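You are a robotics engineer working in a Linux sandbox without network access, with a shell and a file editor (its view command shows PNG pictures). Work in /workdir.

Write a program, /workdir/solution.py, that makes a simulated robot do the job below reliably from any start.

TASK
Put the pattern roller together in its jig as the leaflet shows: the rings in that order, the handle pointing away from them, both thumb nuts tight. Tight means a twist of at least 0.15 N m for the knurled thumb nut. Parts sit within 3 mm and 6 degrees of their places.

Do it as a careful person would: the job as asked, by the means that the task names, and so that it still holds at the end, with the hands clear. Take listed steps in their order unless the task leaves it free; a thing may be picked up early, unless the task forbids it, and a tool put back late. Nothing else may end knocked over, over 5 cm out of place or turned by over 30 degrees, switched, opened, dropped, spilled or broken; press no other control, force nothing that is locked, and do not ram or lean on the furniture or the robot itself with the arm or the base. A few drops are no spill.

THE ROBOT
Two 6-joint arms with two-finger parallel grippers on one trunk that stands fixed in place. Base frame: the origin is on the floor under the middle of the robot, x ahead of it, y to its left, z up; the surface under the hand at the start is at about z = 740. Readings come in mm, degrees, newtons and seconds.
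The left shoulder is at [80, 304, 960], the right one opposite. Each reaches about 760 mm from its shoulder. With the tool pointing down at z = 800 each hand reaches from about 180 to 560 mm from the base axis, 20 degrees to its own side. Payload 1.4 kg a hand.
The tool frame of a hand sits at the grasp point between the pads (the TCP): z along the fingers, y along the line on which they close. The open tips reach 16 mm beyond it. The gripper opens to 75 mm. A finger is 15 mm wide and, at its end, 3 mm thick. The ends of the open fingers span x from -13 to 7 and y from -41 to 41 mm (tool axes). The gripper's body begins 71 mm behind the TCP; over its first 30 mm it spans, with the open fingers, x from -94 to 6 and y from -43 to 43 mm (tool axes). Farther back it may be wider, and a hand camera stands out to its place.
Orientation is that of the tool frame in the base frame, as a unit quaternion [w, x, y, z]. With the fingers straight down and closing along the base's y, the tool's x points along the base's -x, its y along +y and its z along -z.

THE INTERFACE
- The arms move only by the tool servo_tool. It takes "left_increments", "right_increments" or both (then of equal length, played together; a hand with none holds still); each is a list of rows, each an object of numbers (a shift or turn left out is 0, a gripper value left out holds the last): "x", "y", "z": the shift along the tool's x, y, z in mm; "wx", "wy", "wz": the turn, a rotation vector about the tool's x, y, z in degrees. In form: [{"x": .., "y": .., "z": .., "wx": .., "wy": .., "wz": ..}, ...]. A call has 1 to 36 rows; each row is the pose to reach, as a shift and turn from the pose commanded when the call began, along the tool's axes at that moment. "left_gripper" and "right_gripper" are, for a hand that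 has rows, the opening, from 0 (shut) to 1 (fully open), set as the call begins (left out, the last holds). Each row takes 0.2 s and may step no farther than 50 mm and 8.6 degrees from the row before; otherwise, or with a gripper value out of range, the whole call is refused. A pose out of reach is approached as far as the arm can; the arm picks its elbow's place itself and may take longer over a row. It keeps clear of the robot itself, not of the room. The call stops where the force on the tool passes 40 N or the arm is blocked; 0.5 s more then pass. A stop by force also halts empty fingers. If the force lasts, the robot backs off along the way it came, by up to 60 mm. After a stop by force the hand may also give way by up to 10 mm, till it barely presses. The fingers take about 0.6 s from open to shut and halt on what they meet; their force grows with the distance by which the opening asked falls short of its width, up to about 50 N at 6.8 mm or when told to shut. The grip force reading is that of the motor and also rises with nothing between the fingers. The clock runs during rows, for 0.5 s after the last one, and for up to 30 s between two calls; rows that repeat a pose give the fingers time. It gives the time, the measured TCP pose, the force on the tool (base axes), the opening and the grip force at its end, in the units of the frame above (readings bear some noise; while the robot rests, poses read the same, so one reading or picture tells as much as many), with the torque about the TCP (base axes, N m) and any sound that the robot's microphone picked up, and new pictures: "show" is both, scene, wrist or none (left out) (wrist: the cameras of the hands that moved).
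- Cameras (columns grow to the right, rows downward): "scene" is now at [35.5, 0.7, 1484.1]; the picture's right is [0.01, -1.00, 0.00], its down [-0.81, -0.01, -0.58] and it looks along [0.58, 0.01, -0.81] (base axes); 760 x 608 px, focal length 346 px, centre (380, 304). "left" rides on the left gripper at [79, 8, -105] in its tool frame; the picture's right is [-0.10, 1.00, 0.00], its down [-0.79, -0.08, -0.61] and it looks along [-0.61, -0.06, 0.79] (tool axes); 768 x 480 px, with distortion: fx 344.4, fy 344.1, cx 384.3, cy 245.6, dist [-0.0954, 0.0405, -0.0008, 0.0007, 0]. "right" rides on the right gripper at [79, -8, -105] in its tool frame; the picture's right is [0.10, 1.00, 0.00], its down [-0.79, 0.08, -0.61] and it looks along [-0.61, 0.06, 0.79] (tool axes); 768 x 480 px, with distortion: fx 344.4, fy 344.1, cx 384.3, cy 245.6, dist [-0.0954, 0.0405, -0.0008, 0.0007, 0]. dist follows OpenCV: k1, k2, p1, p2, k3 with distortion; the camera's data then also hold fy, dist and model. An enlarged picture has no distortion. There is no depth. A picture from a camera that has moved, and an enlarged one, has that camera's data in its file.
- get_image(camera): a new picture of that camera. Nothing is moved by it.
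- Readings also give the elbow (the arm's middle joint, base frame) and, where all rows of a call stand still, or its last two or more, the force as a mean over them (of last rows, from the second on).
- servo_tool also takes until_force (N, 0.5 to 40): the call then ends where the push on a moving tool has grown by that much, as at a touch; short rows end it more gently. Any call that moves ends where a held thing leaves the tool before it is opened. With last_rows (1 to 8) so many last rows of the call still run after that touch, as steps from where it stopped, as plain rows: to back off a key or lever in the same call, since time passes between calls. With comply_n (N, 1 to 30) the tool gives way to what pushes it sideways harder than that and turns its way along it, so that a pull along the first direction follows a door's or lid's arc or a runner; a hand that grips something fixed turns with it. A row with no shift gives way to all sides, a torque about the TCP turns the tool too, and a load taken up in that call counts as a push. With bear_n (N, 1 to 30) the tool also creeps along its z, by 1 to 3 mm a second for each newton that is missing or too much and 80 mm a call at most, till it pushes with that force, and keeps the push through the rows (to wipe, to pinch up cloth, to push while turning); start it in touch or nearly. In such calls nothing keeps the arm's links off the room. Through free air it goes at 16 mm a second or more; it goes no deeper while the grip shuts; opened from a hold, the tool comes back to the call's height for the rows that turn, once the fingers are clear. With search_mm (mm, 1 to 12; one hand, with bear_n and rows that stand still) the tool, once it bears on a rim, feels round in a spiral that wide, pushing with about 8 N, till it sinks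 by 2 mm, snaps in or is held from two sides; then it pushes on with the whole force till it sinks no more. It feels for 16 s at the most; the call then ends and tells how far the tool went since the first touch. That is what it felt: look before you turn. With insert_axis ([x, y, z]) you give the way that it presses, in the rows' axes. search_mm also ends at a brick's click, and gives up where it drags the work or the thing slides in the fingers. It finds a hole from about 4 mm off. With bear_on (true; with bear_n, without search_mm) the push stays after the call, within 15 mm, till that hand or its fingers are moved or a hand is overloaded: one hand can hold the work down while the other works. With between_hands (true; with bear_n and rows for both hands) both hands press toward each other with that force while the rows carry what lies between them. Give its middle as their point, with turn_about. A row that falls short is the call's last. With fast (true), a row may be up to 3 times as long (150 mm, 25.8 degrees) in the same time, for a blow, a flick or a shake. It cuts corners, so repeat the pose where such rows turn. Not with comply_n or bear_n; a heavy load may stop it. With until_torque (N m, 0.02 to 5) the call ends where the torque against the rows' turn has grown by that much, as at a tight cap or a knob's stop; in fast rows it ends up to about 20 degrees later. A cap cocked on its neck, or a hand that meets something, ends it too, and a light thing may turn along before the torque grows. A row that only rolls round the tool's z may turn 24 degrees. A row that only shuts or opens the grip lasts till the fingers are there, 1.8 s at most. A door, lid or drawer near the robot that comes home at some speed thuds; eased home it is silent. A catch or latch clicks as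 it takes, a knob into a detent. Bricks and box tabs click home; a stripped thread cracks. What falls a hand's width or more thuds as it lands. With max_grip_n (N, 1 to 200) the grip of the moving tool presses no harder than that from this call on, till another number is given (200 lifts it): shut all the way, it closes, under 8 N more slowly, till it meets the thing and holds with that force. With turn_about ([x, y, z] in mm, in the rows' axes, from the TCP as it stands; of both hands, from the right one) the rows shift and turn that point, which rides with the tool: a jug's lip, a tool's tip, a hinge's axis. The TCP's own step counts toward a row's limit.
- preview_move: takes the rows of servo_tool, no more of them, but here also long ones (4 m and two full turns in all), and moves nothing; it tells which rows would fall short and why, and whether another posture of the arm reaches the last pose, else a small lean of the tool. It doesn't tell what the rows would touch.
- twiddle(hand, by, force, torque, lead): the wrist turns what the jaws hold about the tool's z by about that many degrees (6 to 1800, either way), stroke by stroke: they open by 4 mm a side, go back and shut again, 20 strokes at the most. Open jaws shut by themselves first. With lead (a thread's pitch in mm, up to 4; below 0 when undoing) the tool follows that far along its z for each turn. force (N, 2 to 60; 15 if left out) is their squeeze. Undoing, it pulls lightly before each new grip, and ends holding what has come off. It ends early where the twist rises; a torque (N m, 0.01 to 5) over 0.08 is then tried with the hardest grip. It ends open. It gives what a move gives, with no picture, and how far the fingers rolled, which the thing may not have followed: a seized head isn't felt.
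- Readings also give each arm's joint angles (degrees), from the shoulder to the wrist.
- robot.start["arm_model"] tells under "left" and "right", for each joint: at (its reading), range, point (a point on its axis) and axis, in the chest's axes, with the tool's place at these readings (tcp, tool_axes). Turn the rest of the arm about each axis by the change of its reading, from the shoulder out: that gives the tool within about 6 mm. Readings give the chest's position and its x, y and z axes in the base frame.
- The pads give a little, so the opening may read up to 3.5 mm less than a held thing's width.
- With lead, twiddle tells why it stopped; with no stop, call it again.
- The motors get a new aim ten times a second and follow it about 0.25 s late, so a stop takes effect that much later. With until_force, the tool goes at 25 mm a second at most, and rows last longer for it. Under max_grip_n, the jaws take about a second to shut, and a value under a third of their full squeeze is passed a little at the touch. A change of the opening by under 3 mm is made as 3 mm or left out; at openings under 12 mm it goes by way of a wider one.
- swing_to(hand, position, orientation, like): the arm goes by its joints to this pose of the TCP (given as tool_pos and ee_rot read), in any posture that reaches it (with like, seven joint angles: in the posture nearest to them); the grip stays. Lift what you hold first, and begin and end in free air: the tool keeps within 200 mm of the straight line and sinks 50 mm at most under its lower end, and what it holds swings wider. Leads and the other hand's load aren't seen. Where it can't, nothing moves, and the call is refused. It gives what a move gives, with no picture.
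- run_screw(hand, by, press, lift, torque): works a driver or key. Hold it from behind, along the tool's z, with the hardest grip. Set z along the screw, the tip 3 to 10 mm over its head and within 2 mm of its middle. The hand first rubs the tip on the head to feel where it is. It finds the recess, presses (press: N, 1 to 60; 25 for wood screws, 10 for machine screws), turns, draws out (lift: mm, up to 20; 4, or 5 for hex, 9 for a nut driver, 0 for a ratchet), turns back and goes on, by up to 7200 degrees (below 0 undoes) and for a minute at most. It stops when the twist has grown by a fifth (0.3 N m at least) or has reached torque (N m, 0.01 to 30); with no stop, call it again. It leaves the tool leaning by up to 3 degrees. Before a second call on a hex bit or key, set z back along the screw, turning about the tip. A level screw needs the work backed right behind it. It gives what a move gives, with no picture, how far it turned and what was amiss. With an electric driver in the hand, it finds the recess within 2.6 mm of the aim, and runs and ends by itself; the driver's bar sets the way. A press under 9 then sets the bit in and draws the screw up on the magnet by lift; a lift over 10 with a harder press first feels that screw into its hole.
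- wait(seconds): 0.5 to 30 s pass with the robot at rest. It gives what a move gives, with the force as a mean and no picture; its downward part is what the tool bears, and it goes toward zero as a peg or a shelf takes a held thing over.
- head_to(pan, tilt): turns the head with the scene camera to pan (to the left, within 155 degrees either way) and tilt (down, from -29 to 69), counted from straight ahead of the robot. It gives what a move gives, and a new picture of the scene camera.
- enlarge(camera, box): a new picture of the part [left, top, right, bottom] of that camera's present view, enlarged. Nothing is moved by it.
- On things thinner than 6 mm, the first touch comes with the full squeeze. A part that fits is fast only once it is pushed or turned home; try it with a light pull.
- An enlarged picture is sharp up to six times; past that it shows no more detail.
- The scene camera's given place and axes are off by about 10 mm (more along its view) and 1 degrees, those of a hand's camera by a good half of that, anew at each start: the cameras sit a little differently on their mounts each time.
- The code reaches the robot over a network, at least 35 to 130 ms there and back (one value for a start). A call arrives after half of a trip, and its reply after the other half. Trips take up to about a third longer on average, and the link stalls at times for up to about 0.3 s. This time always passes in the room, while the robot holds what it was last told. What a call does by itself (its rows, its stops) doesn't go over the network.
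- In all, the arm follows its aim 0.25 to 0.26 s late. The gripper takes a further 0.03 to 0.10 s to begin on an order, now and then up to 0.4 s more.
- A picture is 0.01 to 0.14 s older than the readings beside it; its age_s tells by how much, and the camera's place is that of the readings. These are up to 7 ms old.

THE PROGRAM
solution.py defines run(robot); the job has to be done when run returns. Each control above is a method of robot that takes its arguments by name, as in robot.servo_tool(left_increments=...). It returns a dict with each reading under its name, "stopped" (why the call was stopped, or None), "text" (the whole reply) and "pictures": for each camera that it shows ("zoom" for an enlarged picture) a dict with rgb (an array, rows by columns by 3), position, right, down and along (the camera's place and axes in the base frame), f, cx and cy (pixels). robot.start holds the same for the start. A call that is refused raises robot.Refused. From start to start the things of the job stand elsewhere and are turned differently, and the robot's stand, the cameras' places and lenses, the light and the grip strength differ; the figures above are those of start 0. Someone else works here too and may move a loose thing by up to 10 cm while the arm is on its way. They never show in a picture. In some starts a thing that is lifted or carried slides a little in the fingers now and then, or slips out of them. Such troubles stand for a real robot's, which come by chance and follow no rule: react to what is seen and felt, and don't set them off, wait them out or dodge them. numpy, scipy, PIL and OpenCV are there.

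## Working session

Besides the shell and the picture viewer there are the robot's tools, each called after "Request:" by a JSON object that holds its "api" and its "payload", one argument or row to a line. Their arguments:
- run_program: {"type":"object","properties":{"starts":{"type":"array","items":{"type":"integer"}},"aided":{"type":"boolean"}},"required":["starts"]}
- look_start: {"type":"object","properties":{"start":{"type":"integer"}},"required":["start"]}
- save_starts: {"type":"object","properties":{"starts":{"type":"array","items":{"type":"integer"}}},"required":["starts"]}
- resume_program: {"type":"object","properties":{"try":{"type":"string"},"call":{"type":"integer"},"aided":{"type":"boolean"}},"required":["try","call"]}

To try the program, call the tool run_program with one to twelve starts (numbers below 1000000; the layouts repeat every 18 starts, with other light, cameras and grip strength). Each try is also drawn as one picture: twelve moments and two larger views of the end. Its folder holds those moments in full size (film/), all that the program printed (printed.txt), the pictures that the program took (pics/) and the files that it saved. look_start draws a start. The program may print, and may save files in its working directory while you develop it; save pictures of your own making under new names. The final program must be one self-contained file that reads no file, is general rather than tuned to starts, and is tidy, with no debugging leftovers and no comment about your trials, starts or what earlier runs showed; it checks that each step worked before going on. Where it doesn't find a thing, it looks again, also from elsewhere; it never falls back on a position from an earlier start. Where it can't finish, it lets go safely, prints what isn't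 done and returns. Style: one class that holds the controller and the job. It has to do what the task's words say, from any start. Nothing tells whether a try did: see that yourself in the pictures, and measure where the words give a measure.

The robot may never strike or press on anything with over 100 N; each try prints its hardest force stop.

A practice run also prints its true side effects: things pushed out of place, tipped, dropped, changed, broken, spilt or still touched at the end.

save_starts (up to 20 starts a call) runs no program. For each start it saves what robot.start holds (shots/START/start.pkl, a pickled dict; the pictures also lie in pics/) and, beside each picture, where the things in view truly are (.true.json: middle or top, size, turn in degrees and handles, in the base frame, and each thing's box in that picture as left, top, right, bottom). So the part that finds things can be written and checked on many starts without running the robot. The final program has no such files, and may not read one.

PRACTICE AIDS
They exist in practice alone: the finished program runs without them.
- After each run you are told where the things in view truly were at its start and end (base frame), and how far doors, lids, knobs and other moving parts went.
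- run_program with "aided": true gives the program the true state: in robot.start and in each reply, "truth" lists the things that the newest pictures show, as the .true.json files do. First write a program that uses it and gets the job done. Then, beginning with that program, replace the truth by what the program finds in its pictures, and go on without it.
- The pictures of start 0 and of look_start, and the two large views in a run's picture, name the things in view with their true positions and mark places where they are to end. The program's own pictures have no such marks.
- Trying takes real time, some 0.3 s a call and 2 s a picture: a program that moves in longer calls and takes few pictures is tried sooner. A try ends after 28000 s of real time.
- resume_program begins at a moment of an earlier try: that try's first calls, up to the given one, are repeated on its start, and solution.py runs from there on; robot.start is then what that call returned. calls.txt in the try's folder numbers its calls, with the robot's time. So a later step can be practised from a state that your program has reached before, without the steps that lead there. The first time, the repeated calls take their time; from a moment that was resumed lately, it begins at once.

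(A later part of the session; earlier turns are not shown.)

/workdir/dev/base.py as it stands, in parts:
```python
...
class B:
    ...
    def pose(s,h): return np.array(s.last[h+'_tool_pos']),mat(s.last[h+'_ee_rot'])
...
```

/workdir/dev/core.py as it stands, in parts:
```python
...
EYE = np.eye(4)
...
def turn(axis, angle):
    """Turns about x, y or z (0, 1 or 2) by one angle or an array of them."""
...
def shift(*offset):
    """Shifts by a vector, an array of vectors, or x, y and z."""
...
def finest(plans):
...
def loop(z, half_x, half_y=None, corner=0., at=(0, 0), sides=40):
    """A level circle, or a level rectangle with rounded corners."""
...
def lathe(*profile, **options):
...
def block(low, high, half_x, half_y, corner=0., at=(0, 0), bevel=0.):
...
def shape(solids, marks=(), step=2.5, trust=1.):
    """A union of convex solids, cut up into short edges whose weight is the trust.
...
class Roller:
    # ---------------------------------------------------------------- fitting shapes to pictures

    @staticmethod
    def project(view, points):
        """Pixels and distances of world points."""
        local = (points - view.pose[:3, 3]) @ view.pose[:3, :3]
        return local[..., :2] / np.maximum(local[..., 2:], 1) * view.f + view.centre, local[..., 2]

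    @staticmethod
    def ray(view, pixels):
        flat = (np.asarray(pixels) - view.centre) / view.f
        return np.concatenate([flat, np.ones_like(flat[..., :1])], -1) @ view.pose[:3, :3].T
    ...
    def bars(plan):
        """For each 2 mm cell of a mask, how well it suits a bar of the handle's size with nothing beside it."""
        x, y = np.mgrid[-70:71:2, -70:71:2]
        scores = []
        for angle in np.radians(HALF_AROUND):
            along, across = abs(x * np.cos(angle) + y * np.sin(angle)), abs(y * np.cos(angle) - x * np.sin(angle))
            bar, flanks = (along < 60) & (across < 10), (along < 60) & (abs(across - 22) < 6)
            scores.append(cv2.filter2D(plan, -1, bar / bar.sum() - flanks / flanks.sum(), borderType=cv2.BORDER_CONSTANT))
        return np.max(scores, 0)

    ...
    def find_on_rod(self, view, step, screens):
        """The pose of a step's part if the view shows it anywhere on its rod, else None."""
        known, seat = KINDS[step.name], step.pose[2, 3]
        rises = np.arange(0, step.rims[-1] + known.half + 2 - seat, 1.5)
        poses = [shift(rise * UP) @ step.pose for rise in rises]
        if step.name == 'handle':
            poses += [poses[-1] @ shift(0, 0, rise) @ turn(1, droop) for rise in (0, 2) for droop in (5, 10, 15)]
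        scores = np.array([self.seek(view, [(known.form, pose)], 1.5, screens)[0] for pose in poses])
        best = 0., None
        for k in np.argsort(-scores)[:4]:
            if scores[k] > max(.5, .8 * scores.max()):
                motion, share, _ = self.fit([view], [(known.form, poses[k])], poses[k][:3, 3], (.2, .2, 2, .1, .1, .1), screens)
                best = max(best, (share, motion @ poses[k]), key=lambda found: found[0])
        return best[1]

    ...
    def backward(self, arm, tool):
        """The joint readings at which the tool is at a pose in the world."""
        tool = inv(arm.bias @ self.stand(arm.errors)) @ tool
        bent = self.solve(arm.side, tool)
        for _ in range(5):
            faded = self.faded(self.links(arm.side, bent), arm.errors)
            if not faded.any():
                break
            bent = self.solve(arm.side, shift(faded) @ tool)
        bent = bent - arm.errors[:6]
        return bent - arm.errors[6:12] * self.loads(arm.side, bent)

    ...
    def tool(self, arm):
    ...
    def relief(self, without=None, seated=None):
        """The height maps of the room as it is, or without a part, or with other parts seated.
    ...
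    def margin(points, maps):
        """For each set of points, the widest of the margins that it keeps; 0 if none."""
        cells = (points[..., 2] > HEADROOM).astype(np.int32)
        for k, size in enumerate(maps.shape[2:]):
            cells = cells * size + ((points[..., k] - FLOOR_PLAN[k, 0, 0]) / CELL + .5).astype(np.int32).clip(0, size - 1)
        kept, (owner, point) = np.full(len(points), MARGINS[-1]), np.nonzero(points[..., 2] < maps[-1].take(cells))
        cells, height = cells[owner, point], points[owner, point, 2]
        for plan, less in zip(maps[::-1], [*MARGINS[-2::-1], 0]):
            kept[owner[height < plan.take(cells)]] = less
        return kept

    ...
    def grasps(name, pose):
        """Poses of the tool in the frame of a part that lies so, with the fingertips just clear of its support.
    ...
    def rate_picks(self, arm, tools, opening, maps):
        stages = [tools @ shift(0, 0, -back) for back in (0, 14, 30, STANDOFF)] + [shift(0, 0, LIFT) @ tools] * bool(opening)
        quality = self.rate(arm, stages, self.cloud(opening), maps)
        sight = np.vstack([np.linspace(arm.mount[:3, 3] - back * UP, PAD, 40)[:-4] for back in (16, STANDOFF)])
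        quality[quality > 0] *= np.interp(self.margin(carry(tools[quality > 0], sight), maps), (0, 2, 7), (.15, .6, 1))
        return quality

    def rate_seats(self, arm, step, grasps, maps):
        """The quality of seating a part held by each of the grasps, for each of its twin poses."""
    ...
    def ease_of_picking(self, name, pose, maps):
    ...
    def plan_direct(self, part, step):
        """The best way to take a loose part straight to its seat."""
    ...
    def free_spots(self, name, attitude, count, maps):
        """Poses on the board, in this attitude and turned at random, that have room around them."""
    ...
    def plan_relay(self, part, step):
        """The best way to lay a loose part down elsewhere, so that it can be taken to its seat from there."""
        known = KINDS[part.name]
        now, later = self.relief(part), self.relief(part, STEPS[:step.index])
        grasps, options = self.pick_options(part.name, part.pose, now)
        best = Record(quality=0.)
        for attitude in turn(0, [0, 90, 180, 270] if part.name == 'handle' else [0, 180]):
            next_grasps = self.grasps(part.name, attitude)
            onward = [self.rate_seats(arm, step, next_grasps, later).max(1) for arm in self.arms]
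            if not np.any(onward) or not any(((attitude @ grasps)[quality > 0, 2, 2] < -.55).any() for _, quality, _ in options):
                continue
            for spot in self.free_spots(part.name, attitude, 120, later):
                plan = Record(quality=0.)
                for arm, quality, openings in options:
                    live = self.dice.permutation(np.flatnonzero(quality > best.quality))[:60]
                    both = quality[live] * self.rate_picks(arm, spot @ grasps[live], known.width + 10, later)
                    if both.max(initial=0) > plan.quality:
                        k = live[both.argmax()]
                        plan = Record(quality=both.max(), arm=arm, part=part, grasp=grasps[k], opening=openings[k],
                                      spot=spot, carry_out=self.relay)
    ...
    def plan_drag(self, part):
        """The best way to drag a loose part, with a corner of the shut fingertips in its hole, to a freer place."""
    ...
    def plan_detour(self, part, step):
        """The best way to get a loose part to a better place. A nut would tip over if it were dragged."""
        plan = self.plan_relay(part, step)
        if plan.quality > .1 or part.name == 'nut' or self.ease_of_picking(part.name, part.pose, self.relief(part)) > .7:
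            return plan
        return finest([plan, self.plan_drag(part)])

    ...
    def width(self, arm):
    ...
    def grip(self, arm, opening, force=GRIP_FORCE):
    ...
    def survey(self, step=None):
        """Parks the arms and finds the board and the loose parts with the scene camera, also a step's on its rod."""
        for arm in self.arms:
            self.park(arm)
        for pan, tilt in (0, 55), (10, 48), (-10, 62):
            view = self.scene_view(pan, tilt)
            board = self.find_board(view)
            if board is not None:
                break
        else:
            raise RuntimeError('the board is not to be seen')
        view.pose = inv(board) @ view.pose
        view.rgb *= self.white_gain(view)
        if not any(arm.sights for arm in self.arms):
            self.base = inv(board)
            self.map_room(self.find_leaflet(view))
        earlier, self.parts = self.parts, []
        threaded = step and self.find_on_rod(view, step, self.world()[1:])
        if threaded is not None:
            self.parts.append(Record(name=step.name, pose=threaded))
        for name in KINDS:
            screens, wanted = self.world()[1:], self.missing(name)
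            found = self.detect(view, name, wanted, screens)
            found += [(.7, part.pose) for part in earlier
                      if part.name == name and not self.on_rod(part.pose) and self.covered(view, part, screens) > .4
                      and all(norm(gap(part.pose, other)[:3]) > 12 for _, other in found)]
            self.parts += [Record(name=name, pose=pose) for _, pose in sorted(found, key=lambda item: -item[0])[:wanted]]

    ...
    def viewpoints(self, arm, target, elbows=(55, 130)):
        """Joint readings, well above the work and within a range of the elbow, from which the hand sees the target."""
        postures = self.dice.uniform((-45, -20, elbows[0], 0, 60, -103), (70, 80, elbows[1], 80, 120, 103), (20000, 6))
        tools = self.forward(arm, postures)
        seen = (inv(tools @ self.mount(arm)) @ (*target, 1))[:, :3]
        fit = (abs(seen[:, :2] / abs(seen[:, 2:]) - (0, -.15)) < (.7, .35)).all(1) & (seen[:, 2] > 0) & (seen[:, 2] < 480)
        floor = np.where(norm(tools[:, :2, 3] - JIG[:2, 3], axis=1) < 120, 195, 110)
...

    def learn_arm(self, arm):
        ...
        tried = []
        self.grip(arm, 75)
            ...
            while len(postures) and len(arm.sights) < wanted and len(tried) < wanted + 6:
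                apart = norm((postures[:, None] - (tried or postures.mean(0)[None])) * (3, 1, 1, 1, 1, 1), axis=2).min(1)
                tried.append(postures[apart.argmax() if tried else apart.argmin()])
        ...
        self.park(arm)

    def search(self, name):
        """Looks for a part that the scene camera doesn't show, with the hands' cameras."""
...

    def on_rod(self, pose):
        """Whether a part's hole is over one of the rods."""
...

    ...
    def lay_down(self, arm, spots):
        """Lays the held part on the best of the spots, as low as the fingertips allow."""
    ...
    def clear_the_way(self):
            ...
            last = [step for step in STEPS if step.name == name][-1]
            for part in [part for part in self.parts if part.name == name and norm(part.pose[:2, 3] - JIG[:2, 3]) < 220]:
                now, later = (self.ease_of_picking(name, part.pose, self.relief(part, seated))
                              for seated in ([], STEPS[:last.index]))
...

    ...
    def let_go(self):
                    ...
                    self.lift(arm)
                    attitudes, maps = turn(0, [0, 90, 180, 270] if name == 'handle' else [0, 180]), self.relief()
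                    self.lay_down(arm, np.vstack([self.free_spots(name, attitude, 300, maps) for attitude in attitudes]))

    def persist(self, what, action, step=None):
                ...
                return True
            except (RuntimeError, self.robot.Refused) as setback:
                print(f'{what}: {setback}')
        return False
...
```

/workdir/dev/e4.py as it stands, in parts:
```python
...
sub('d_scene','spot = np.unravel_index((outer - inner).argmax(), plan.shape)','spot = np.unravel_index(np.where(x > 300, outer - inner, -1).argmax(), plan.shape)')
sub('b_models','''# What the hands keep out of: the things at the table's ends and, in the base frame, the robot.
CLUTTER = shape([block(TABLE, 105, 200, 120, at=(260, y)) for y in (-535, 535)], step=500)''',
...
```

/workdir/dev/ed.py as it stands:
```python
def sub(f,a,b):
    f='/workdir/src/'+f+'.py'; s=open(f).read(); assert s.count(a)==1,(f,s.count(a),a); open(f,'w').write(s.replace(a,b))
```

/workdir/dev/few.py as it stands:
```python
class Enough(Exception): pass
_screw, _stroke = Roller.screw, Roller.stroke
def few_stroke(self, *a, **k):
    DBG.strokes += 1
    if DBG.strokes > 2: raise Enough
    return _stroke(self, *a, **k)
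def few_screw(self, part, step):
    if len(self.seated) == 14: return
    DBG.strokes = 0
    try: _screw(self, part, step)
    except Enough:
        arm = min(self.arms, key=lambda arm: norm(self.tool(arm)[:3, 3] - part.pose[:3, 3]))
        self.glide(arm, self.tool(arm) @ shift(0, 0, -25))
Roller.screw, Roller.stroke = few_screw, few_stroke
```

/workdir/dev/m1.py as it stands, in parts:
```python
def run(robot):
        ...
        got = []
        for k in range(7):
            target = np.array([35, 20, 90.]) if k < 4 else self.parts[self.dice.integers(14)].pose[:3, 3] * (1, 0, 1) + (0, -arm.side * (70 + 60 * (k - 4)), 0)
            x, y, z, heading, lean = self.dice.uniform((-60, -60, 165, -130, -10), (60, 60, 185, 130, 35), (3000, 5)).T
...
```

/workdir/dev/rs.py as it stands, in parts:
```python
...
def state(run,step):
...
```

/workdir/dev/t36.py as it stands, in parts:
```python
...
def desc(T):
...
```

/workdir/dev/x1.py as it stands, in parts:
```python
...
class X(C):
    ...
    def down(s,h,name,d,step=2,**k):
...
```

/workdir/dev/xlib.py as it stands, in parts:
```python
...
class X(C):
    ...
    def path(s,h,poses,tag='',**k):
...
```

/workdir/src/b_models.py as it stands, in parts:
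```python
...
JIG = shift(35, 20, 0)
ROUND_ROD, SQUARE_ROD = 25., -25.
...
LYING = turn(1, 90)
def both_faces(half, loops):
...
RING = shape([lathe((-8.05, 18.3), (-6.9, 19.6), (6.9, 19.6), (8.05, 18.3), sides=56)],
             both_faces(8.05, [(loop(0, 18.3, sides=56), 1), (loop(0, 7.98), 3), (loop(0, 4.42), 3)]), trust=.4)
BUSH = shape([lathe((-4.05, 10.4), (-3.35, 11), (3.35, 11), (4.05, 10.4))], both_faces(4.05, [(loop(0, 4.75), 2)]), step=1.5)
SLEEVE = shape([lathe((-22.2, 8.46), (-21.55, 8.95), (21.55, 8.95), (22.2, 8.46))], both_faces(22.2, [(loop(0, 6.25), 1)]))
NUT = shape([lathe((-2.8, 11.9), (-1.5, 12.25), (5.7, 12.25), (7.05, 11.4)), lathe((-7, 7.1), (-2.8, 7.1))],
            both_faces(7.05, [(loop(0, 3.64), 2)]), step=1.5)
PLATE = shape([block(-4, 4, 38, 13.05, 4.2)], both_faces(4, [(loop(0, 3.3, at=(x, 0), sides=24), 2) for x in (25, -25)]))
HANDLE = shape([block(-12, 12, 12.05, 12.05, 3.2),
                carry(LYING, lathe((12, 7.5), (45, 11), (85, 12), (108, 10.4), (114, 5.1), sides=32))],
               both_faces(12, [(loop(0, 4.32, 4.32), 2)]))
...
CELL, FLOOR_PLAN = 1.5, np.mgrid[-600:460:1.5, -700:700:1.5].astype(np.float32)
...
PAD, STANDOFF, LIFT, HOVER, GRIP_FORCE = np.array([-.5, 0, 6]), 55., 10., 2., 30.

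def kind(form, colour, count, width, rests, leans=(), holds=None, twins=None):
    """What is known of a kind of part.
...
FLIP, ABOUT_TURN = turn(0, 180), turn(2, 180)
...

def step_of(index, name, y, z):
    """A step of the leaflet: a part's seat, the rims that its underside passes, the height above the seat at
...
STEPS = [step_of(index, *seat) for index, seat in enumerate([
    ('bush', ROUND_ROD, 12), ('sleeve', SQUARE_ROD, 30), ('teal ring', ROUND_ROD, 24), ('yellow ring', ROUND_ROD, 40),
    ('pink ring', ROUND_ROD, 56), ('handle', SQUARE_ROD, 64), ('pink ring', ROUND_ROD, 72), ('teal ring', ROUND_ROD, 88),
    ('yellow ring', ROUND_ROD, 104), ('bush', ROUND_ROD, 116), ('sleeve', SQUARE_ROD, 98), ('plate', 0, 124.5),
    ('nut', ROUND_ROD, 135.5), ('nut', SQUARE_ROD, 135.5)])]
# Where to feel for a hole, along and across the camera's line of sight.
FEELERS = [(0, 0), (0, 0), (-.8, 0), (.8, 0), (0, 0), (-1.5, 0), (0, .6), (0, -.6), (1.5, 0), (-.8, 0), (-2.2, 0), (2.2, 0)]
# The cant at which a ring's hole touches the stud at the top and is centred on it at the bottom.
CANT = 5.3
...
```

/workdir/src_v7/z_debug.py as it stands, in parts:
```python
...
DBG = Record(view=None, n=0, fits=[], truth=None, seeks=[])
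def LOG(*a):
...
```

```bash
cd /workdir/dev; python - <<'E'
from ed import sub
sub('b_models','''BUSH = shape([lathe((-4.05, 10.4), (-3.35, 11), (3.35, 11), (4.05, 10.4))], both_faces(4.05, [(loop(0, 4.75), 2)]), step=1.5)
SLEEVE = shape([lathe((-22.2, 8.46), (-21.55, 8.95), (21.55, 8.95), (22.2, 8.46))], both_faces(22.2, [(loop(0, 6.25), 1)]))''',
'''BUSH = shape([lathe((-4.05, 10.4), (-3.35, 11), (3.35, 11), (4.05, 10.4))],
             both_faces(4.05, [(loop(0, 4.75), 2)]), step=1.5)
SLEEVE = shape([lathe((-22.2, 8.46), (-21.55, 8.95), (21.55, 8.95), (22.2, 8.46))],
               both_faces(22.2, [(loop(0, 6.25), 1)]))''')
sub('b_models','''PLATE = shape([block(-4, 4, 38, 13.05, 4.2)], both_faces''','''PLATE = shape([block(-4, 4, 38, 13.05, 4.2)],
              both_faces''')
s=open('/workdir/src/b_models.py').read()
a=s.index('def kind('); b=s.index('def step_of(')
s=s[:a]+'''FLIP, ABOUT_TURN, SPINS = turn(0, 180), turn(2, 180), turn(2, np.arange(0, 360, 10))
AROUND, HALF_AROUND = np.arange(0, 360, 30), np.arange(0, 180, 15)


def kind(form, colour, count, width, rests, leans=(), holds=SPINS, twins=(*SPINS, *SPINS @ FLIP), sides=2):
    """What is known of a kind of part.

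    Rests and leans are how it may be found, sides how it may be laid down. Holds are the frames on whose y the
    fingers close across its width, twins the turns that make no difference to it or that its holes' play allows."""
    return Record(form=form, colour=colour, count=count, width=width, rests=rests, leans=leans,
                  half=form.corners[:, 2].max(), round=holds is SPINS, holds=np.array(holds), twins=np.array(twins),
                  sides=turn(0, np.arange(sides) * 360 / sides))


DISC_RESTS = [EYE, *turn(2, HALF_AROUND) @ LYING]
DISC_LEANS = [*turn(2, AROUND) @ turn(1, 18), *turn(2, AROUND) @ turn(1, 35)]
KINDS = {
    'teal ring': kind(RING, 'teal', 2, 40, DISC_RESTS, DISC_LEANS),
    'pink ring': kind(RING, 'pink', 2, 40, DISC_RESTS, DISC_LEANS),
    'yellow ring': kind(RING, 'yellow', 2, 40, DISC_RESTS, DISC_LEANS),
    'sleeve': kind(SLEEVE, 'black', 2, 18, DISC_RESTS),
    'plate': kind(PLATE, 'red', 1, 26,
                  rests=[*turn(2, np.arange(0, 180, 6)), *turn(2, np.arange(0, 180, 10)) @ turn(0, 90)],
                  holds=[shift(x, 0, 0) @ way for x in (0, -12, 12, -24, 24) for way in (EYE, ABOUT_TURN)],
                  twins=[turn(0, roll + cant) @ way for roll in (0, 180) for cant in (0, -2, 2, -3, 3, -4, 4)
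                         for way in (EYE, ABOUT_TURN)]),
    'handle': kind(HANDLE, 'wood', 1, 22, sides=4, twins=[EYE, FLIP],
                   rests=[pose @ turn(0, roll) for pose in turn(2, np.arange(0, 360, 6)) for roll in (0, 90)],
                   holds=[shift(x, 0, 0) @ turn(0, roll) @ way for x in (38, 58) for roll in HALF_AROUND
                          for way in (EYE, ABOUT_TURN)]),
    'nut': kind(NUT, 'brass', 2, 24, sides=4, twins=SPINS, rests=[EYE, FLIP, *SPINS[::2] @ LYING],
                leans=[*turn(2, AROUND) @ turn(1, 30), *turn(2, AROUND) @ turn(1, 150)]),
    'bush': kind(BUSH, 'white', 2, 22, DISC_RESTS, DISC_LEANS),
}


'''+s[b:]
s=s.replace('''30.


FLIP,''','''30.

FLIP,''')
open('/workdir/src/b_models.py','w').write(s)
sub('b_models','''    ('bush', ROUND_ROD, 12), ('sleeve', SQUARE_ROD, 30), ('teal ring', ROUND_ROD, 24), ('yellow ring', ROUND_ROD, 40),
    ('pink ring', ROUND_ROD, 56), ('handle', SQUARE_ROD, 64), ('pink ring', ROUND_ROD, 72), ('teal ring', ROUND_ROD, 88),
    ('yellow ring', ROUND_ROD, 104), ('bush', ROUND_ROD, 116), ('sleeve', SQUARE_ROD, 98), ('plate', 0, 124.5),
''','''    ('bush', ROUND_ROD, 12), ('sleeve', SQUARE_ROD, 30), ('teal ring', ROUND_ROD, 24),
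    ('yellow ring', ROUND_ROD, 40), ('pink ring', ROUND_ROD, 56), ('handle', SQUARE_ROD, 64),
    ('pink ring', ROUND_ROD, 72), ('teal ring', ROUND_ROD, 88), ('yellow ring', ROUND_ROD, 104),
    ('bush', ROUND_ROD, 116), ('sleeve', SQUARE_ROD, 98), ('plate', 0, 124.5),
''')
sub('b_models','''(0, .6), (0, -.6), (1.5, 0), (-.8, 0), (-2.2, 0), (2.2, 0)]''','''(0, .6), (0, -.6), (1.5, 0), (-.8, 0),
           (-2.2, 0), (2.2, 0)]''')
sub('e_parts','''            scores.append(cv2.filter2D(plan, -1, bar / bar.sum() - flanks / flanks.sum(), borderType=cv2.BORDER_CONSTANT))''',
'''            kernel = bar / bar.sum() - flanks / flanks.sum()
            scores.append(cv2.filter2D(plan, -1, kernel, borderType=cv2.BORDER_CONSTANT))''')
sub('e_parts','''        best = 0., None
        for k in np.argsort''','''        best, slack = (0., None), (.2, .2, 2, .1, .1, .1)
        for k in np.argsort''')
sub('e_parts','poses[k][:3, 3], (.2, .2, 2, .1, .1, .1), screens)','poses[k][:3, 3], slack, screens)')
sub('g_plan','''            cells = cells * size + ((points[..., k] - FLOOR_PLAN[k, 0, 0]) / CELL + .5).astype(np.int32).clip(0, size - 1)''',
'''            index = ((points[..., k] - FLOOR_PLAN[k, 0, 0]) / CELL + .5).astype(np.int32)
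            cells = cells * size + index.clip(0, size - 1)''')
sub('g_plan','''        stages = [tools @ shift(0, 0, -back) for back in (0, 14, 30, STANDOFF)] + [shift(0, 0, LIFT) @ tools] * bool(opening)
''','''        """The quality of coming up to each of the tool's poses, with the fingertips in the camera's sight."""
        stages = [tools @ shift(0, 0, -back) for back in (0, 14, 30, STANDOFF)]
        stages += [shift(0, 0, LIFT) @ tools] if opening else []
''')
sub('g_plan','''        for attitude in turn(0, [0, 90, 180, 270] if part.name == 'handle' else [0, 180]):
            next_grasps = self.grasps(part.name, attitude)
            onward = [self.rate_seats(arm, step, next_grasps, later).max(1) for arm in self.arms]
            if not np.any(onward) or not any(((attitude @ grasps)[quality > 0, 2, 2] < -.55).any() for _, quality, _ in options):
                continue
''','''        for attitude in known.sides:
            next_grasps = self.grasps(part.name, attitude)
            onward = [self.rate_seats(arm, step, next_grasps, later).max(1) for arm in self.arms]
            downward = (attitude @ grasps)[:, 2, 2] < -.55
            if not np.any(onward) or not any(quality[downward].any() for _, quality, _ in options):
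                continue
''')
sub('g_plan','''        if plan.quality > .1 or part.name == 'nut' or self.ease_of_picking(part.name, part.pose, self.relief(part)) > .7:
            return plan
        return finest([plan, self.plan_drag(part)])''','''        shut_in = plan.quality <= .1 and self.ease_of_picking(part.name, part.pose, self.relief(part)) < .7
        return finest([plan, self.plan_drag(part)]) if shut_in and part.name != 'nut' else plan''')
sub('i_look','''            self.parts += [Record(name=name, pose=pose) for _, pose in sorted(found, key=lambda item: -item[0])[:wanted]]''',
'''            found.sort(key=lambda item: -item[0])
            self.parts += [Record(name=name, pose=pose) for _, pose in found[:wanted]]''')
sub('i_look','''        fit = (abs(seen[:, :2] / abs(seen[:, 2:]) - (0, -.15)) < (.7, .35)).all(1) & (seen[:, 2] > 0) & (seen[:, 2] < 480)''',
'''        fit = (abs(seen[:, :2] / abs(seen[:, 2:]) - (0, -.15)) < (.7, .35)).all(1) & (abs(seen[:, 2] - 240) < 240)''')
sub('i_look','''                apart = norm((postures[:, None] - (tried or postures.mean(0)[None])) * (3, 1, 1, 1, 1, 1), axis=2).min(1)''',
'''                others = tried or [postures.mean(0)]
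                apart = norm((postures[:, None] - others) * (3, 1, 1, 1, 1, 1), axis=2).min(1)''')
sub('y_main','''            for part in [part for part in self.parts if part.name == name and norm(part.pose[:2, 3] - JIG[:2, 3]) < 220]:
''','''            near = [part for part in self.parts if part.name == name and norm(part.pose[:2, 3] - JIG[:2, 3]) < 220]
            for part in near:
''')
sub('y_main','''                    attitudes, maps = turn(0, [0, 90, 180, 270] if name == 'handle' else [0, 180]), self.relief()
                    self.lay_down(arm, np.vstack([self.free_spots(name, attitude, 300, maps) for attitude in attitudes]))
''','''                    maps = self.relief()
                    self.lay_down(arm, np.vstack([self.free_spots(name, way, 300, maps) for way in KINDS[name].sides]))
            elif self.state[arm.name + '_grip_force'] > 3:
                self.grip(arm, self.width(arm) + 10)
''')
sub('y_main','range(5):\n            try','range(7):\n            try')
sub('y_main','''            except (RuntimeError, self.robot.Refused) as setback:
                print(f'{what}''','''            except (RuntimeError, ValueError, self.robot.Refused) as setback:
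                print(f'{what}''')
sub('y_main','''        except (RuntimeError, self.robot.Refused) as setback:''','''        except (RuntimeError, ValueError, self.robot.Refused) as setback:''')
sub('j_work','''    def on_rod(self, pose):''','''    @staticmethod
    def on_rod(pose):''')
E
cat > t41.py <<'E'
from t36 import *
for run in '035_start41','035_start45':
    r=state(run,13); p=r.parts[0]
    for a in r.arms: a.bias=EYE
    for att,h in (FLIP,7.05),(turn(2,30)@LYING,12.25),(turn(2,120)@LYING,12.25),(turn(2,210)@LYING,12.25):
        p.pose=shift(-60,-100,h)@att; t=time.time(); d=r.plan_direct(p,STEPS[13]); e=r.plan_detour(p,STEPS[13]) if d.quality<.2 else None
        print(run,'direct %.2f'%d.quality,desc(p.pose@d.grasp) if d.quality else '',e and (round(e.quality,2),e.quality and (desc(p.pose@e.grasp),e.spot[:3,2],desc(e.spot@e.grasp))),'%.0fs'%(time.time()-t))
E
python t41.py;  awk 'length>120 {print FILENAME":"FNR": "$0}' ../src/[a-y]_*.py
```

```text
035_start41 direct 0.00  (0.0, 0.0) 7s
035_start41 direct 0.00  (0.0, 0.0) 2s
035_start41 direct 0.77 [-61. -99.  19.] h120 l-20 r0 None 0s
035_start41 direct 0.77 [ -61. -101.   19.] h-150 l-20 r0 None 0sTraceback (most recent call last):
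  File "/workdir/dev/t41.py", line 3, in <module>
    r=state(run,13); p=r.parts[0]
  File "/workdir/dev/rs.py", line 4, in state
    s=pickle.load(open('/workdir/runs/%s/state%02d.pkl'%(run,step),'rb'))
                  ~~~~^^^^^^^^^^^^^^^^^^^^^^^^^^^^^^^^^^^^^^^^^^^^^^^^^^
FileNotFoundError: [Errno 2] No such file or directory: '/workdir/runs/035_start45/state13.pkl'
```

```bash
cd /workdir/dev; python - <<'E'
from ed import sub
sub('b_models','twins=(*SPINS, *SPINS @ FLIP), sides=2):','twins=(*SPINS, *SPINS @ FLIP), sides=(EYE, FLIP)):')
sub('b_models','''rests=rests, leans=leans,
                  half=form.corners[:, 2].max(), round=holds is SPINS, holds=np.array(holds), twins=np.array(twins),
                  sides=turn(0, np.arange(sides) * 360 / sides))''','''rests=rests, leans=leans, sides=sides,
                  half=form.corners[:, 2].max(), round=holds is SPINS, holds=np.array(holds), twins=np.array(twins))''')
sub('b_models',"1, 22, sides=4, twins","1, 22, sides=turn(0, [0, 90, 180, 270]), twins")
sub('b_models',"""2, 24, sides=4, twins=SPINS, rests=[EYE, FLIP, *SPINS[::2] @ LYING],
""","""2, 24, sides=turn(1, [0, 90, 105, 180]), twins=SPINS,
                rests=[EYE, FLIP, *SPINS[::2] @ LYING],
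""")
E
sed -i "s/'035_start45'/'035_start43'/" t41.py; python t41.py
```

```text
035_start41 direct 0.00  (np.float64(0.55), ('[ -63. -100.   19.] h-180 l-30 r0', array([ 0.84, -0.47, -0.26]), '[ 31. 294.  19.] h-29 l45 r0')) 7s
035_start41 direct 0.00  (np.float64(0.77), ('[ -62. -100.   22.] h30 l10 r-10', array([ 0.97, -0.26,  0.  ]), '[-105. -230.   22.] h-15 l10 r-10')) 1s
035_start41 direct 0.77 [-61. -99.  19.] h120 l-20 r0 None 0s
035_start41 direct 0.77 [ -61. -101.   19.] h-150 l-20 r0 None 0s
035_start43 direct 0.00  (np.float64(0.74), ('[ -65. -100.   17.] h0 l45 r-0', array([ 0.49,  0.83, -0.26]), '[-48. 213.  20.] h-121 l-30 r0')) 4s
035_start43 direct 0.11 [ -61. -100.   21.] h30 l5 r-10 (np.float64(0.74), ('[ -64. -102.   17.] h30 l45 r0', array([ 0.95, -0.31,  0.  ]), '[ -66. -143.   17.] h-18 l45 r0')) 1s
035_start43 direct 0.77 [-61. -99.  19.] h120 l-20 r0 None 0s
035_start43 direct 0.70 [ -61. -100.   22.] h-150 l-15 r10 None 0s
```

```bash
cd /workdir; cat dev/few.py > dev/drop.py; cat >> dev/drop.py <<'E'
DBG.dropped = set()
_follow = Roller.follow
def dropping(self, arm, path, pace, *a, **k):
    if arm.held and np.ndim(pace) and len(self.seated) not in DBG.dropped and len(self.seated) not in (3, 6, 7):
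        DBG.dropped.add(len(self.seated))
        n = max(2, int(len(pace) * np.random.default_rng(int(self.state['time_s'] * 10)).uniform(.25, .85)))
        _follow(self, arm, path[:n + 1], pace[:n], *a, **k)
        LOG('DROP', arm.held.name, desc(self.tool(arm)))
        self.grip(arm, self.width(arm) + 8); self.grip(arm, 0)
    return _follow(self, arm, path, pace, *a, **k)
Roller.follow = dropping
E
./build.sh debug dev/drop.py
```

```text
(no output)
```

Request:
{"api": "run_program", "payload": {
  "starts": [52,53],
  "aided": true
}}

```text
start 52: the program ran to its end; ended at 1091 s after 904 calls; force stops 0; side effects: none; picture: runs/037_start52/film.png
truly, at the start (base frame, mm): white bush middle [250.0, 50.0, 756.0], turned 33.0 degrees; teal pattern ring middle [296.0, 155.0, 760.0], turned 176.0 degrees; yellow pattern ring middle [479.0, -3.0, 760.0], turned -178.0 degrees; pink pattern ring middle [359.0, 112.0, 760.0], turned 59.0 degrees; pink pattern ring middle [390.0, 20.0, 760.0], turned -176.0 degrees; teal pattern ring middle [514.0, 218.0, 760.0], turned -159.0 degrees; yellow pattern ring middle [228.0, 128.0, 757.0], turned -47.0 degrees; white bush middle [526.0, -219.0, 756.0], turned -33.0 degrees; black sleeve middle [451.0, -248.0, 774.0], turned -169.0 degrees; black sleeve middle [457.0, -405.0, 774.0], turned 33.0 degrees; wooden handle middle [428.0, -355.0, 764.0], turned 171.0 degrees; side plate middle [350.0, -280.0, 761.0], turned -87.0 degrees; knurled thumb nut middle [334.0, -150.0, 759.0], turned 37.0 degrees; knurled thumb nut middle [454.0, -197.0, 759.0], turned 83.0 degrees; roller frame middle [420.0, -60.0, 823.0], turned -90.0 degrees; roller project board middle [385.0, -80.0,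 753.0], turned -90.0 degrees
truly, at the end (base frame, mm): white bush middle [420.0, -35.0, 764.0], turned 77.0 degrees; teal pattern ring middle [420.0, -35.0, 840.0], turned 86.0 degrees; yellow pattern ring middle [420.0, -34.0, 792.0], turned -171.0 degrees; pink pattern ring middle [420.0, -35.0, 808.0], turned 14.0 degrees; pink pattern ring middle [420.0, -35.0, 824.0], turned 155.0 degrees; teal pattern ring middle [420.0, -35.0, 776.0], turned 128.0 degrees; yellow pattern ring middle [420.0, -35.0, 856.0], turned 10.0 degrees; black sleeve middle [431.0, -165.0, 760.0], turned -144.0 degrees; black sleeve middle [420.0, -84.0, 782.0], turned 49.0 degrees; wooden handle middle [420.0, -136.0, 815.0], turned -90.0 degrees; side plate middle [350.0, -280.0, 761.0], turned -87.0 degrees; knurled thumb nut middle [334.0, -150.0, 759.0], turned 37.0 degrees; knurled thumb nut middle [454.0, -197.0, 759.0], turned 83.0 degrees; spotted cloth middle [582.0, 421.0, 755.0], its own corners [[718.0, 491.0, 741.0], [503.0, 501.0, 741.0], [455.0, 343.0, 741.0], [698.0, 353.0, 742.0]], 38% lying open; teal t-shirt middle [579.0, -596.0, 772.0], its own corners (two of the hem, then the upper outer ends) [[491.0, -604.0, 742.0], [564.0, -591.0, 741.0], [624.0, -694.0, 741.0], [520.0, -520.0, 741.0]], the middle of its top edge [666.0, -619.0, 742.0], 21% lying open
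Step 1, bush: it is not where it was
Step 1, bush: it slipped out of the fingers
Step 2, sleeve: it slipped out of the fingers
Step 3, teal ring: it slipped out of the fingers
Step 5, pink ring: it slipped out of the fingers
Step 6, handle: it slipped out of the fingers
Step 9, yellow ring: it slipped out of the fingers
Step 10, bush: it slipped out of the fingers
Step 10, bush: it is not where it was
Step 10, bush: no hand can take it to its seat
Step 10, bush: no hand can take it to its seat
Step 10, bush: no hand can take it to its seat
Step 10, bush: it is not where it was
Step 10, bush: no hand can take it to its seat
Not done: bush, sleeve, plate, nut, nut.

start 53: the program ran to its end; ended at 1603 s after 1372 calls; force stops 0; side effects: none; picture: runs/037_start53/film.png
truly, at the start (base frame, mm): white bush middle [559.0, 134.0, 756.0], turned -25.0 degrees; teal pattern ring middle [294.0, 306.0, 760.0], turned 46.0 degrees; yellow pattern ring middle [297.0, 19.0, 760.0], turned 77.0 degrees; pink pattern ring middle [402.0, 220.0, 760.0], turned -105.0 degrees; pink pattern ring middle [422.0, 115.0, 760.0], turned 174.0 degrees; teal pattern ring middle [377.0, 410.0, 756.0], turned 46.0 degrees; yellow pattern ring middle [276.0, 188.0, 756.0], turned -77.0 degrees; white bush middle [571.0, -72.0, 756.0], turned 158.0 degrees; black sleeve middle [347.0, -178.0, 774.0], turned 94.0 degrees; black sleeve middle [512.0, -141.0, 774.0], turned 101.0 degrees; wooden handle middle [503.0, -231.0, 764.0], turned -165.0 degrees; side plate middle [400.0, -180.0, 761.0], turned -87.0 degrees; knurled thumb nut middle [469.0, -41.0, 759.0], turned 178.0 degrees; knurled thumb nut middle [581.0, -117.0, 759.0], turned -94.0 degrees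; roller frame middle [470.0, 40.0, 823.0], turned -90.0 degrees; roller project board middle [435.0, 20.0, 753.0], turned -90.0 degrees
truly, at the end (base frame, mm): white bush middle [471.0, 66.0, 764.0], turned -116.0 degrees; teal pattern ring middle [470.0, 65.0, 840.0], turned -49.0 degrees; yellow pattern ring middle [470.0, 66.0, 792.0], turned 130.0 degrees; pink pattern ring middle [470.0, 65.0, 808.0], turned 174.0 degrees; pink pattern ring middle [470.0, 65.0, 824.0], turned 133.0 degrees; teal pattern ring middle [470.0, 65.0, 776.0], turned -26.0 degrees; yellow pattern ring middle [470.0, 65.0, 856.0], turned -178.0 degrees; white bush middle [470.0, 65.0, 868.0], turned 123.0 degrees; black sleeve middle [470.0, 16.0, 782.0], turned 90.0 degrees; black sleeve middle [470.0, 15.0, 851.0], turned 76.0 degrees; wooden handle middle [469.0, -36.0, 815.0], turned -91.0 degrees; side plate middle [470.0, 40.0, 877.0], turned -90.0 degrees; knurled thumb nut middle [470.0, 65.0, 893.0], turned -141.0 degrees; knurled thumb nut middle [537.0, 9.0, 759.0], turned -124.0 degrees
Making room: it slipped out of the fingers
Step 2, sleeve: it slipped out of the fingers
Step 3, teal ring: it slipped out of the fingers
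Step 5, pink ring: it slipped out of the fingers
Step 6, handle: it slipped out of the fingers
Step 9, yellow ring: it slipped out of the fingers
Step 10, bush: it slipped out of the fingers
Step 10, bush: there is no place to lay it down
Step 11, sleeve: it slipped out of the fingers
Step 12, plate: it slipped out of the fingers
Step 13, nut: it slipped out of the fingers
Step 13, nut: it is not where it was
Step 13, nut: there is no place to lay it down
Step 13, nut: it is not where it was
Step 14, nut: it is nowhere to be seen
Step 14, nut: it is nowhere to be seen
Step 14, nut: it is not where it was
Step 14, nut: no hand can take it to its seat
Step 14, nut: no hand can take it to its seat
Step 14, nut: no hand can take it to its seat
Step 14, nut: no hand can take it to its seat
Not done: nut.
```

```bash
cd /workdir/dev; cat > lg.py <<'E'
import sys,re
L=open('/workdir/runs/%s/out.txt'%sys.argv[1]).read().split('===== step ')
t='=='.join(l for l in L[1:] if l.split()[0]==sys.argv[2]) if sys.argv[2]!='p' else L[0]
t=re.sub(r' yaw-?[\d.]+','',t); t=re.sub(r'\[ +','[',t); t=re.sub(r' +\]',']',t); t=re.sub(r'  +',' ',t); t=t.replace('check_','').replace('. ',' ').replace('.]',']'); t=re.sub(r' y-?\d+\.0','',t)
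t=t.replace('np.float64','').replace('array','')
skip='take_bear|travel|allowed|aim:|SINK|!! (install|fetch|approach)|gauge|reach:'+('|'+sys.argv[3] if len(sys.argv)>3 else '')
print('\n'.join(l[:230] for l in t.split('\n') if not re.search(skip,l)))
E
python lg.py 037_start52 9; python lg.py 037_start53 13 'detect: nut \[\]'
```

```text
9 bush time 737.2 real 1279 TRUE [0 0 71] t0
 plan bush right q0.89 open 37 [138.2 -139.5 18.7] h10 l20 r-0 
 748.3 inspect: bush [140.8 -139.2 4.1] ax[0 -0] moved [0.1 -0.1 -0 0 0 0] #177 TRUE [141 -139 4] t0 [97 97]
 750.3 inspect: bush [141 -139.6 4.1] ax[0 0] moved [0.2 -0.5 0 -0 0 -0] #178 TRUE [141 -139 4] t0 [91 91]
 756.6 hold: slid [0.3 -0 -0.1 0.3] w 21.0 F [2 1 -2] #179 TRUE [141 -139 13] t0 [97 97]
DROP bush [82.9 -22.1 201.7] h-2 l19 r-0
 SOUND heard: thud
 762.7 !! servo: it slipped out of the fingers []
 762.7 !! go_to: it slipped out of the fingers []
 762.7 !! thread: it slipped out of the fingers []
 768.9 find_on_rod: None score 0.23 at seat 0.22 median 0.22 #180 TRUE [0 25 12] t0 
 768.9 detect: sleeve [((0.68), ([47., -85., 9]))] [70 73 44]
 768.9 detect: nut [((0.92), ([-51., -70., 7]))] [50 52 50]
 768.9 detect: bush [] [60 38 43]
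 768.9 survey: #181 sleeve [47 -85 9]; plate [-35 -200 9]; nut [-51 -70 7]; nut [69 -117 7] [60 38 43]
==9 bush time 768.9 real 1321 
 782.2 detect: bush [] [43 47 73]
 795.0 detect: bush [] [62 44 42]
 805.8 detect: bush [] [0 18 0]
 818.5 detect: bush [((0.7), ([-196., 83., -2]))] [98 97 79]
 plan bush left q0.37 open 37 [-201.8 83.5 11.8] h-4 l-16 r-2 
 828.4 !! inspect: it is not where it was [11.7 15.9]
 #183
 835.6 find_on_rod: None score 0.23 at seat 0.22 median 0.22 #184 TRUE [0 25 12] t0 
 835.6 detect: sleeve [((0.65), ([47., -85., 9]))] [31 37 32]
 835.6 detect: nut [((0.92), ([-51., -70., 7]))] [48 55 49]
 835.6 detect: bush [] [66 59 45]
 835.6 survey: #185 sleeve [47 -85 9]; plate [-35 -200 9]; nut [-51 -70 7]; nut [69 -117 7] [66 59 45]
==9 bush time 835.6 real 1398 
 851.7 detect: bush [] [75 57 35]
 866.1 detect: bush [] [87 82 66]
 877.5 detect: bush [] [76 0 84]
 887.4 detect: bush [] [84 78 73]
 899.2 detect: bush [] [55 50 59]
 899.2 go_to: NO 
 905.0 detect: bush [] [12 7 7]
 916.8 detect: bush [((0.69), ([-207., 137., -1]))] [95 85 86]
 925.9 find_on_rod: None score 0.23 at seat 0.21 median 0.22 #187 TRUE [0 25 12] t0 
 925.9 detect: sleeve [((0.69), ([47., -85., 9]))] [58 74 50]
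 925.9 detect: nut [((0.92), ([-51., -70., 7]))] [48 49 49]
 925.9 detect: bush [] [93 38 43]
 925.9 survey: #188 sleeve [47 -85 9]; plate [-35 -200 9]; nut [-51 -70 7]; nut [69 -117 7] [93 38 43]
==9 bush time 925.9 real 1496 
 935.2 detect: bush [] [88 86 82]
 948.2 detect: bush [] [41 61 62]
 961.4 detect: bush [((0.61), ([203., 105., -3]))] [59 72 51]
 970.7 find_on_rod: None score 0.23 at seat 0.21 median 0.22 #190 TRUE [0 25 12] t0 
 970.7 detect: sleeve [((0.7), ([47., -85., 9]))] [62 72 46]
 970.7 detect: nut [((0.92), ([-51., -70., 7]))] [47 48 40]
 970.7 detect: bush [] [64 38 58]
 970.7 survey: #191 sleeve [47 -85 9]; plate [-35 -200 9]; nut [-51 -70 7]; nut [69 -117 7] [64 38 58]
==9 bush time 970.7 real 1548 
 985.0 detect: bush [] [56 59 24]
 999.1 detect: bush [] [81 66 59]
1012.4 detect: bush [] [63 63 58]
1024.8 detect: bush [((0.65), ([210., 293., -1]))] [70 75 61]
1035.7 find_on_rod: None score 0.23 at seat 0.22 median 0.22 #192 TRUE [0 25 12] t0 
1035.7 detect: sleeve [((0.72), ([47., -85., 9]))] [66 74 44]
1035.7 detect: nut [((0.92), ([-51., -70., 7]))] [51 51 52]
1035.7 detect: bush [] [64 39 58]
1035.7 survey: #193 sleeve [47 -85 9]; plate [-35 -200 9]; nut [-51 -70 7]; nut [69 -117 7] [64 39 58]
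==9 bush time 1035.7 real 1616 
1044.8 detect: bush [((0.65), ([146., 46., 11]))] [64 83 61]
 plan bush left q1.00 open 0 [147 51.4 40.6] h-40 l27 r-25 drag to [98.2 84.4 11] ax[-89.7 0.3]
1062.2 !! inspect: it is not where it was [24.8 7.7]
 #194
1070.7 find_on_rod: None score 0.24 at seat 0.23 median 0.23 #195 TRUE [0 25 12] t0 
1070.7 detect: sleeve [((0.7), ([46., -85., 9]))] [66 72 50]
1070.7 detect: nut [((0.92), ([-51., -70., 7]))] [49 43 49]
1070.7 detect: bush [] [98 40 58]
1070.7 survey: #196 sleeve [46 -85 9]; plate [-35 -200 9]; nut [-51 -70 7]; nut [69 -117 7] [98 40 58]
==9 bush time 1070.7 real 1656 
1081.6 detect: bush [((0.64), ([226., 297., -1]))] [100 100 98]
real 1674

13 nut time 1280.8 real 2083 TRUE [0 0 71] t0
1390.4 find_on_rod: None score 0.13 at seat 0.13 median 0.00 #260 TRUE [0 25 141] t0 
1390.4 survey: #261 [85 51 46]
==13 nut time 1390.4 real 2202 
1490.0 find_on_rod: None score 0.13 at seat 0.12 median 0.00 #262 TRUE [0 25 141] t0 
1490.0 survey: #263 [30 49 40]
==13 nut time 1490.0 real 2305 
 plan nut right q0.02 open 32 [98.9 -24.1 21.8] h29 l20 r10 relay to [44.6 -324.6 12.2] ax[-71.4 -18.6]
1539.8 !! inspect: it is not where it was [48.3 23.8]
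 #264
1548.0 find_on_rod: None score 0.13 at seat 0.13 median 0.00 #265 TRUE [0 25 141] t0 
1548.0 survey: #266 [47 31 31]
==13 nut time 1548.0 real 2374 
1572.9 detect: nut [((0.69), ([102., -10., 7]))] [78 73 75]
1583.4 find_on_rod: None score 0.14 at seat 0.13 median 0.00 #267 TRUE [0 25 141] t0 
1583.4 survey: #268 nut [102 -10 7] [33 38 33]
==13 nut time 1583.4 real 2414 
1592.2 find_on_rod: None score 0.13 at seat 0.13 median 0.00 #269 TRUE [0 25 141] t0 
1592.2 survey: #270 nut [102 -10 7] [82 34 49]
==13 nut time 1592.2 real 2430 
1601.8 find_on_rod: None score 0.14 at seat 0.13 median 0.00 #271 TRUE [0 25 141] t0 
1601.8 survey: #272 nut [102 -10 7] [32 40 34]
==13 nut time 1601.8 real 2447 
real 2451
```

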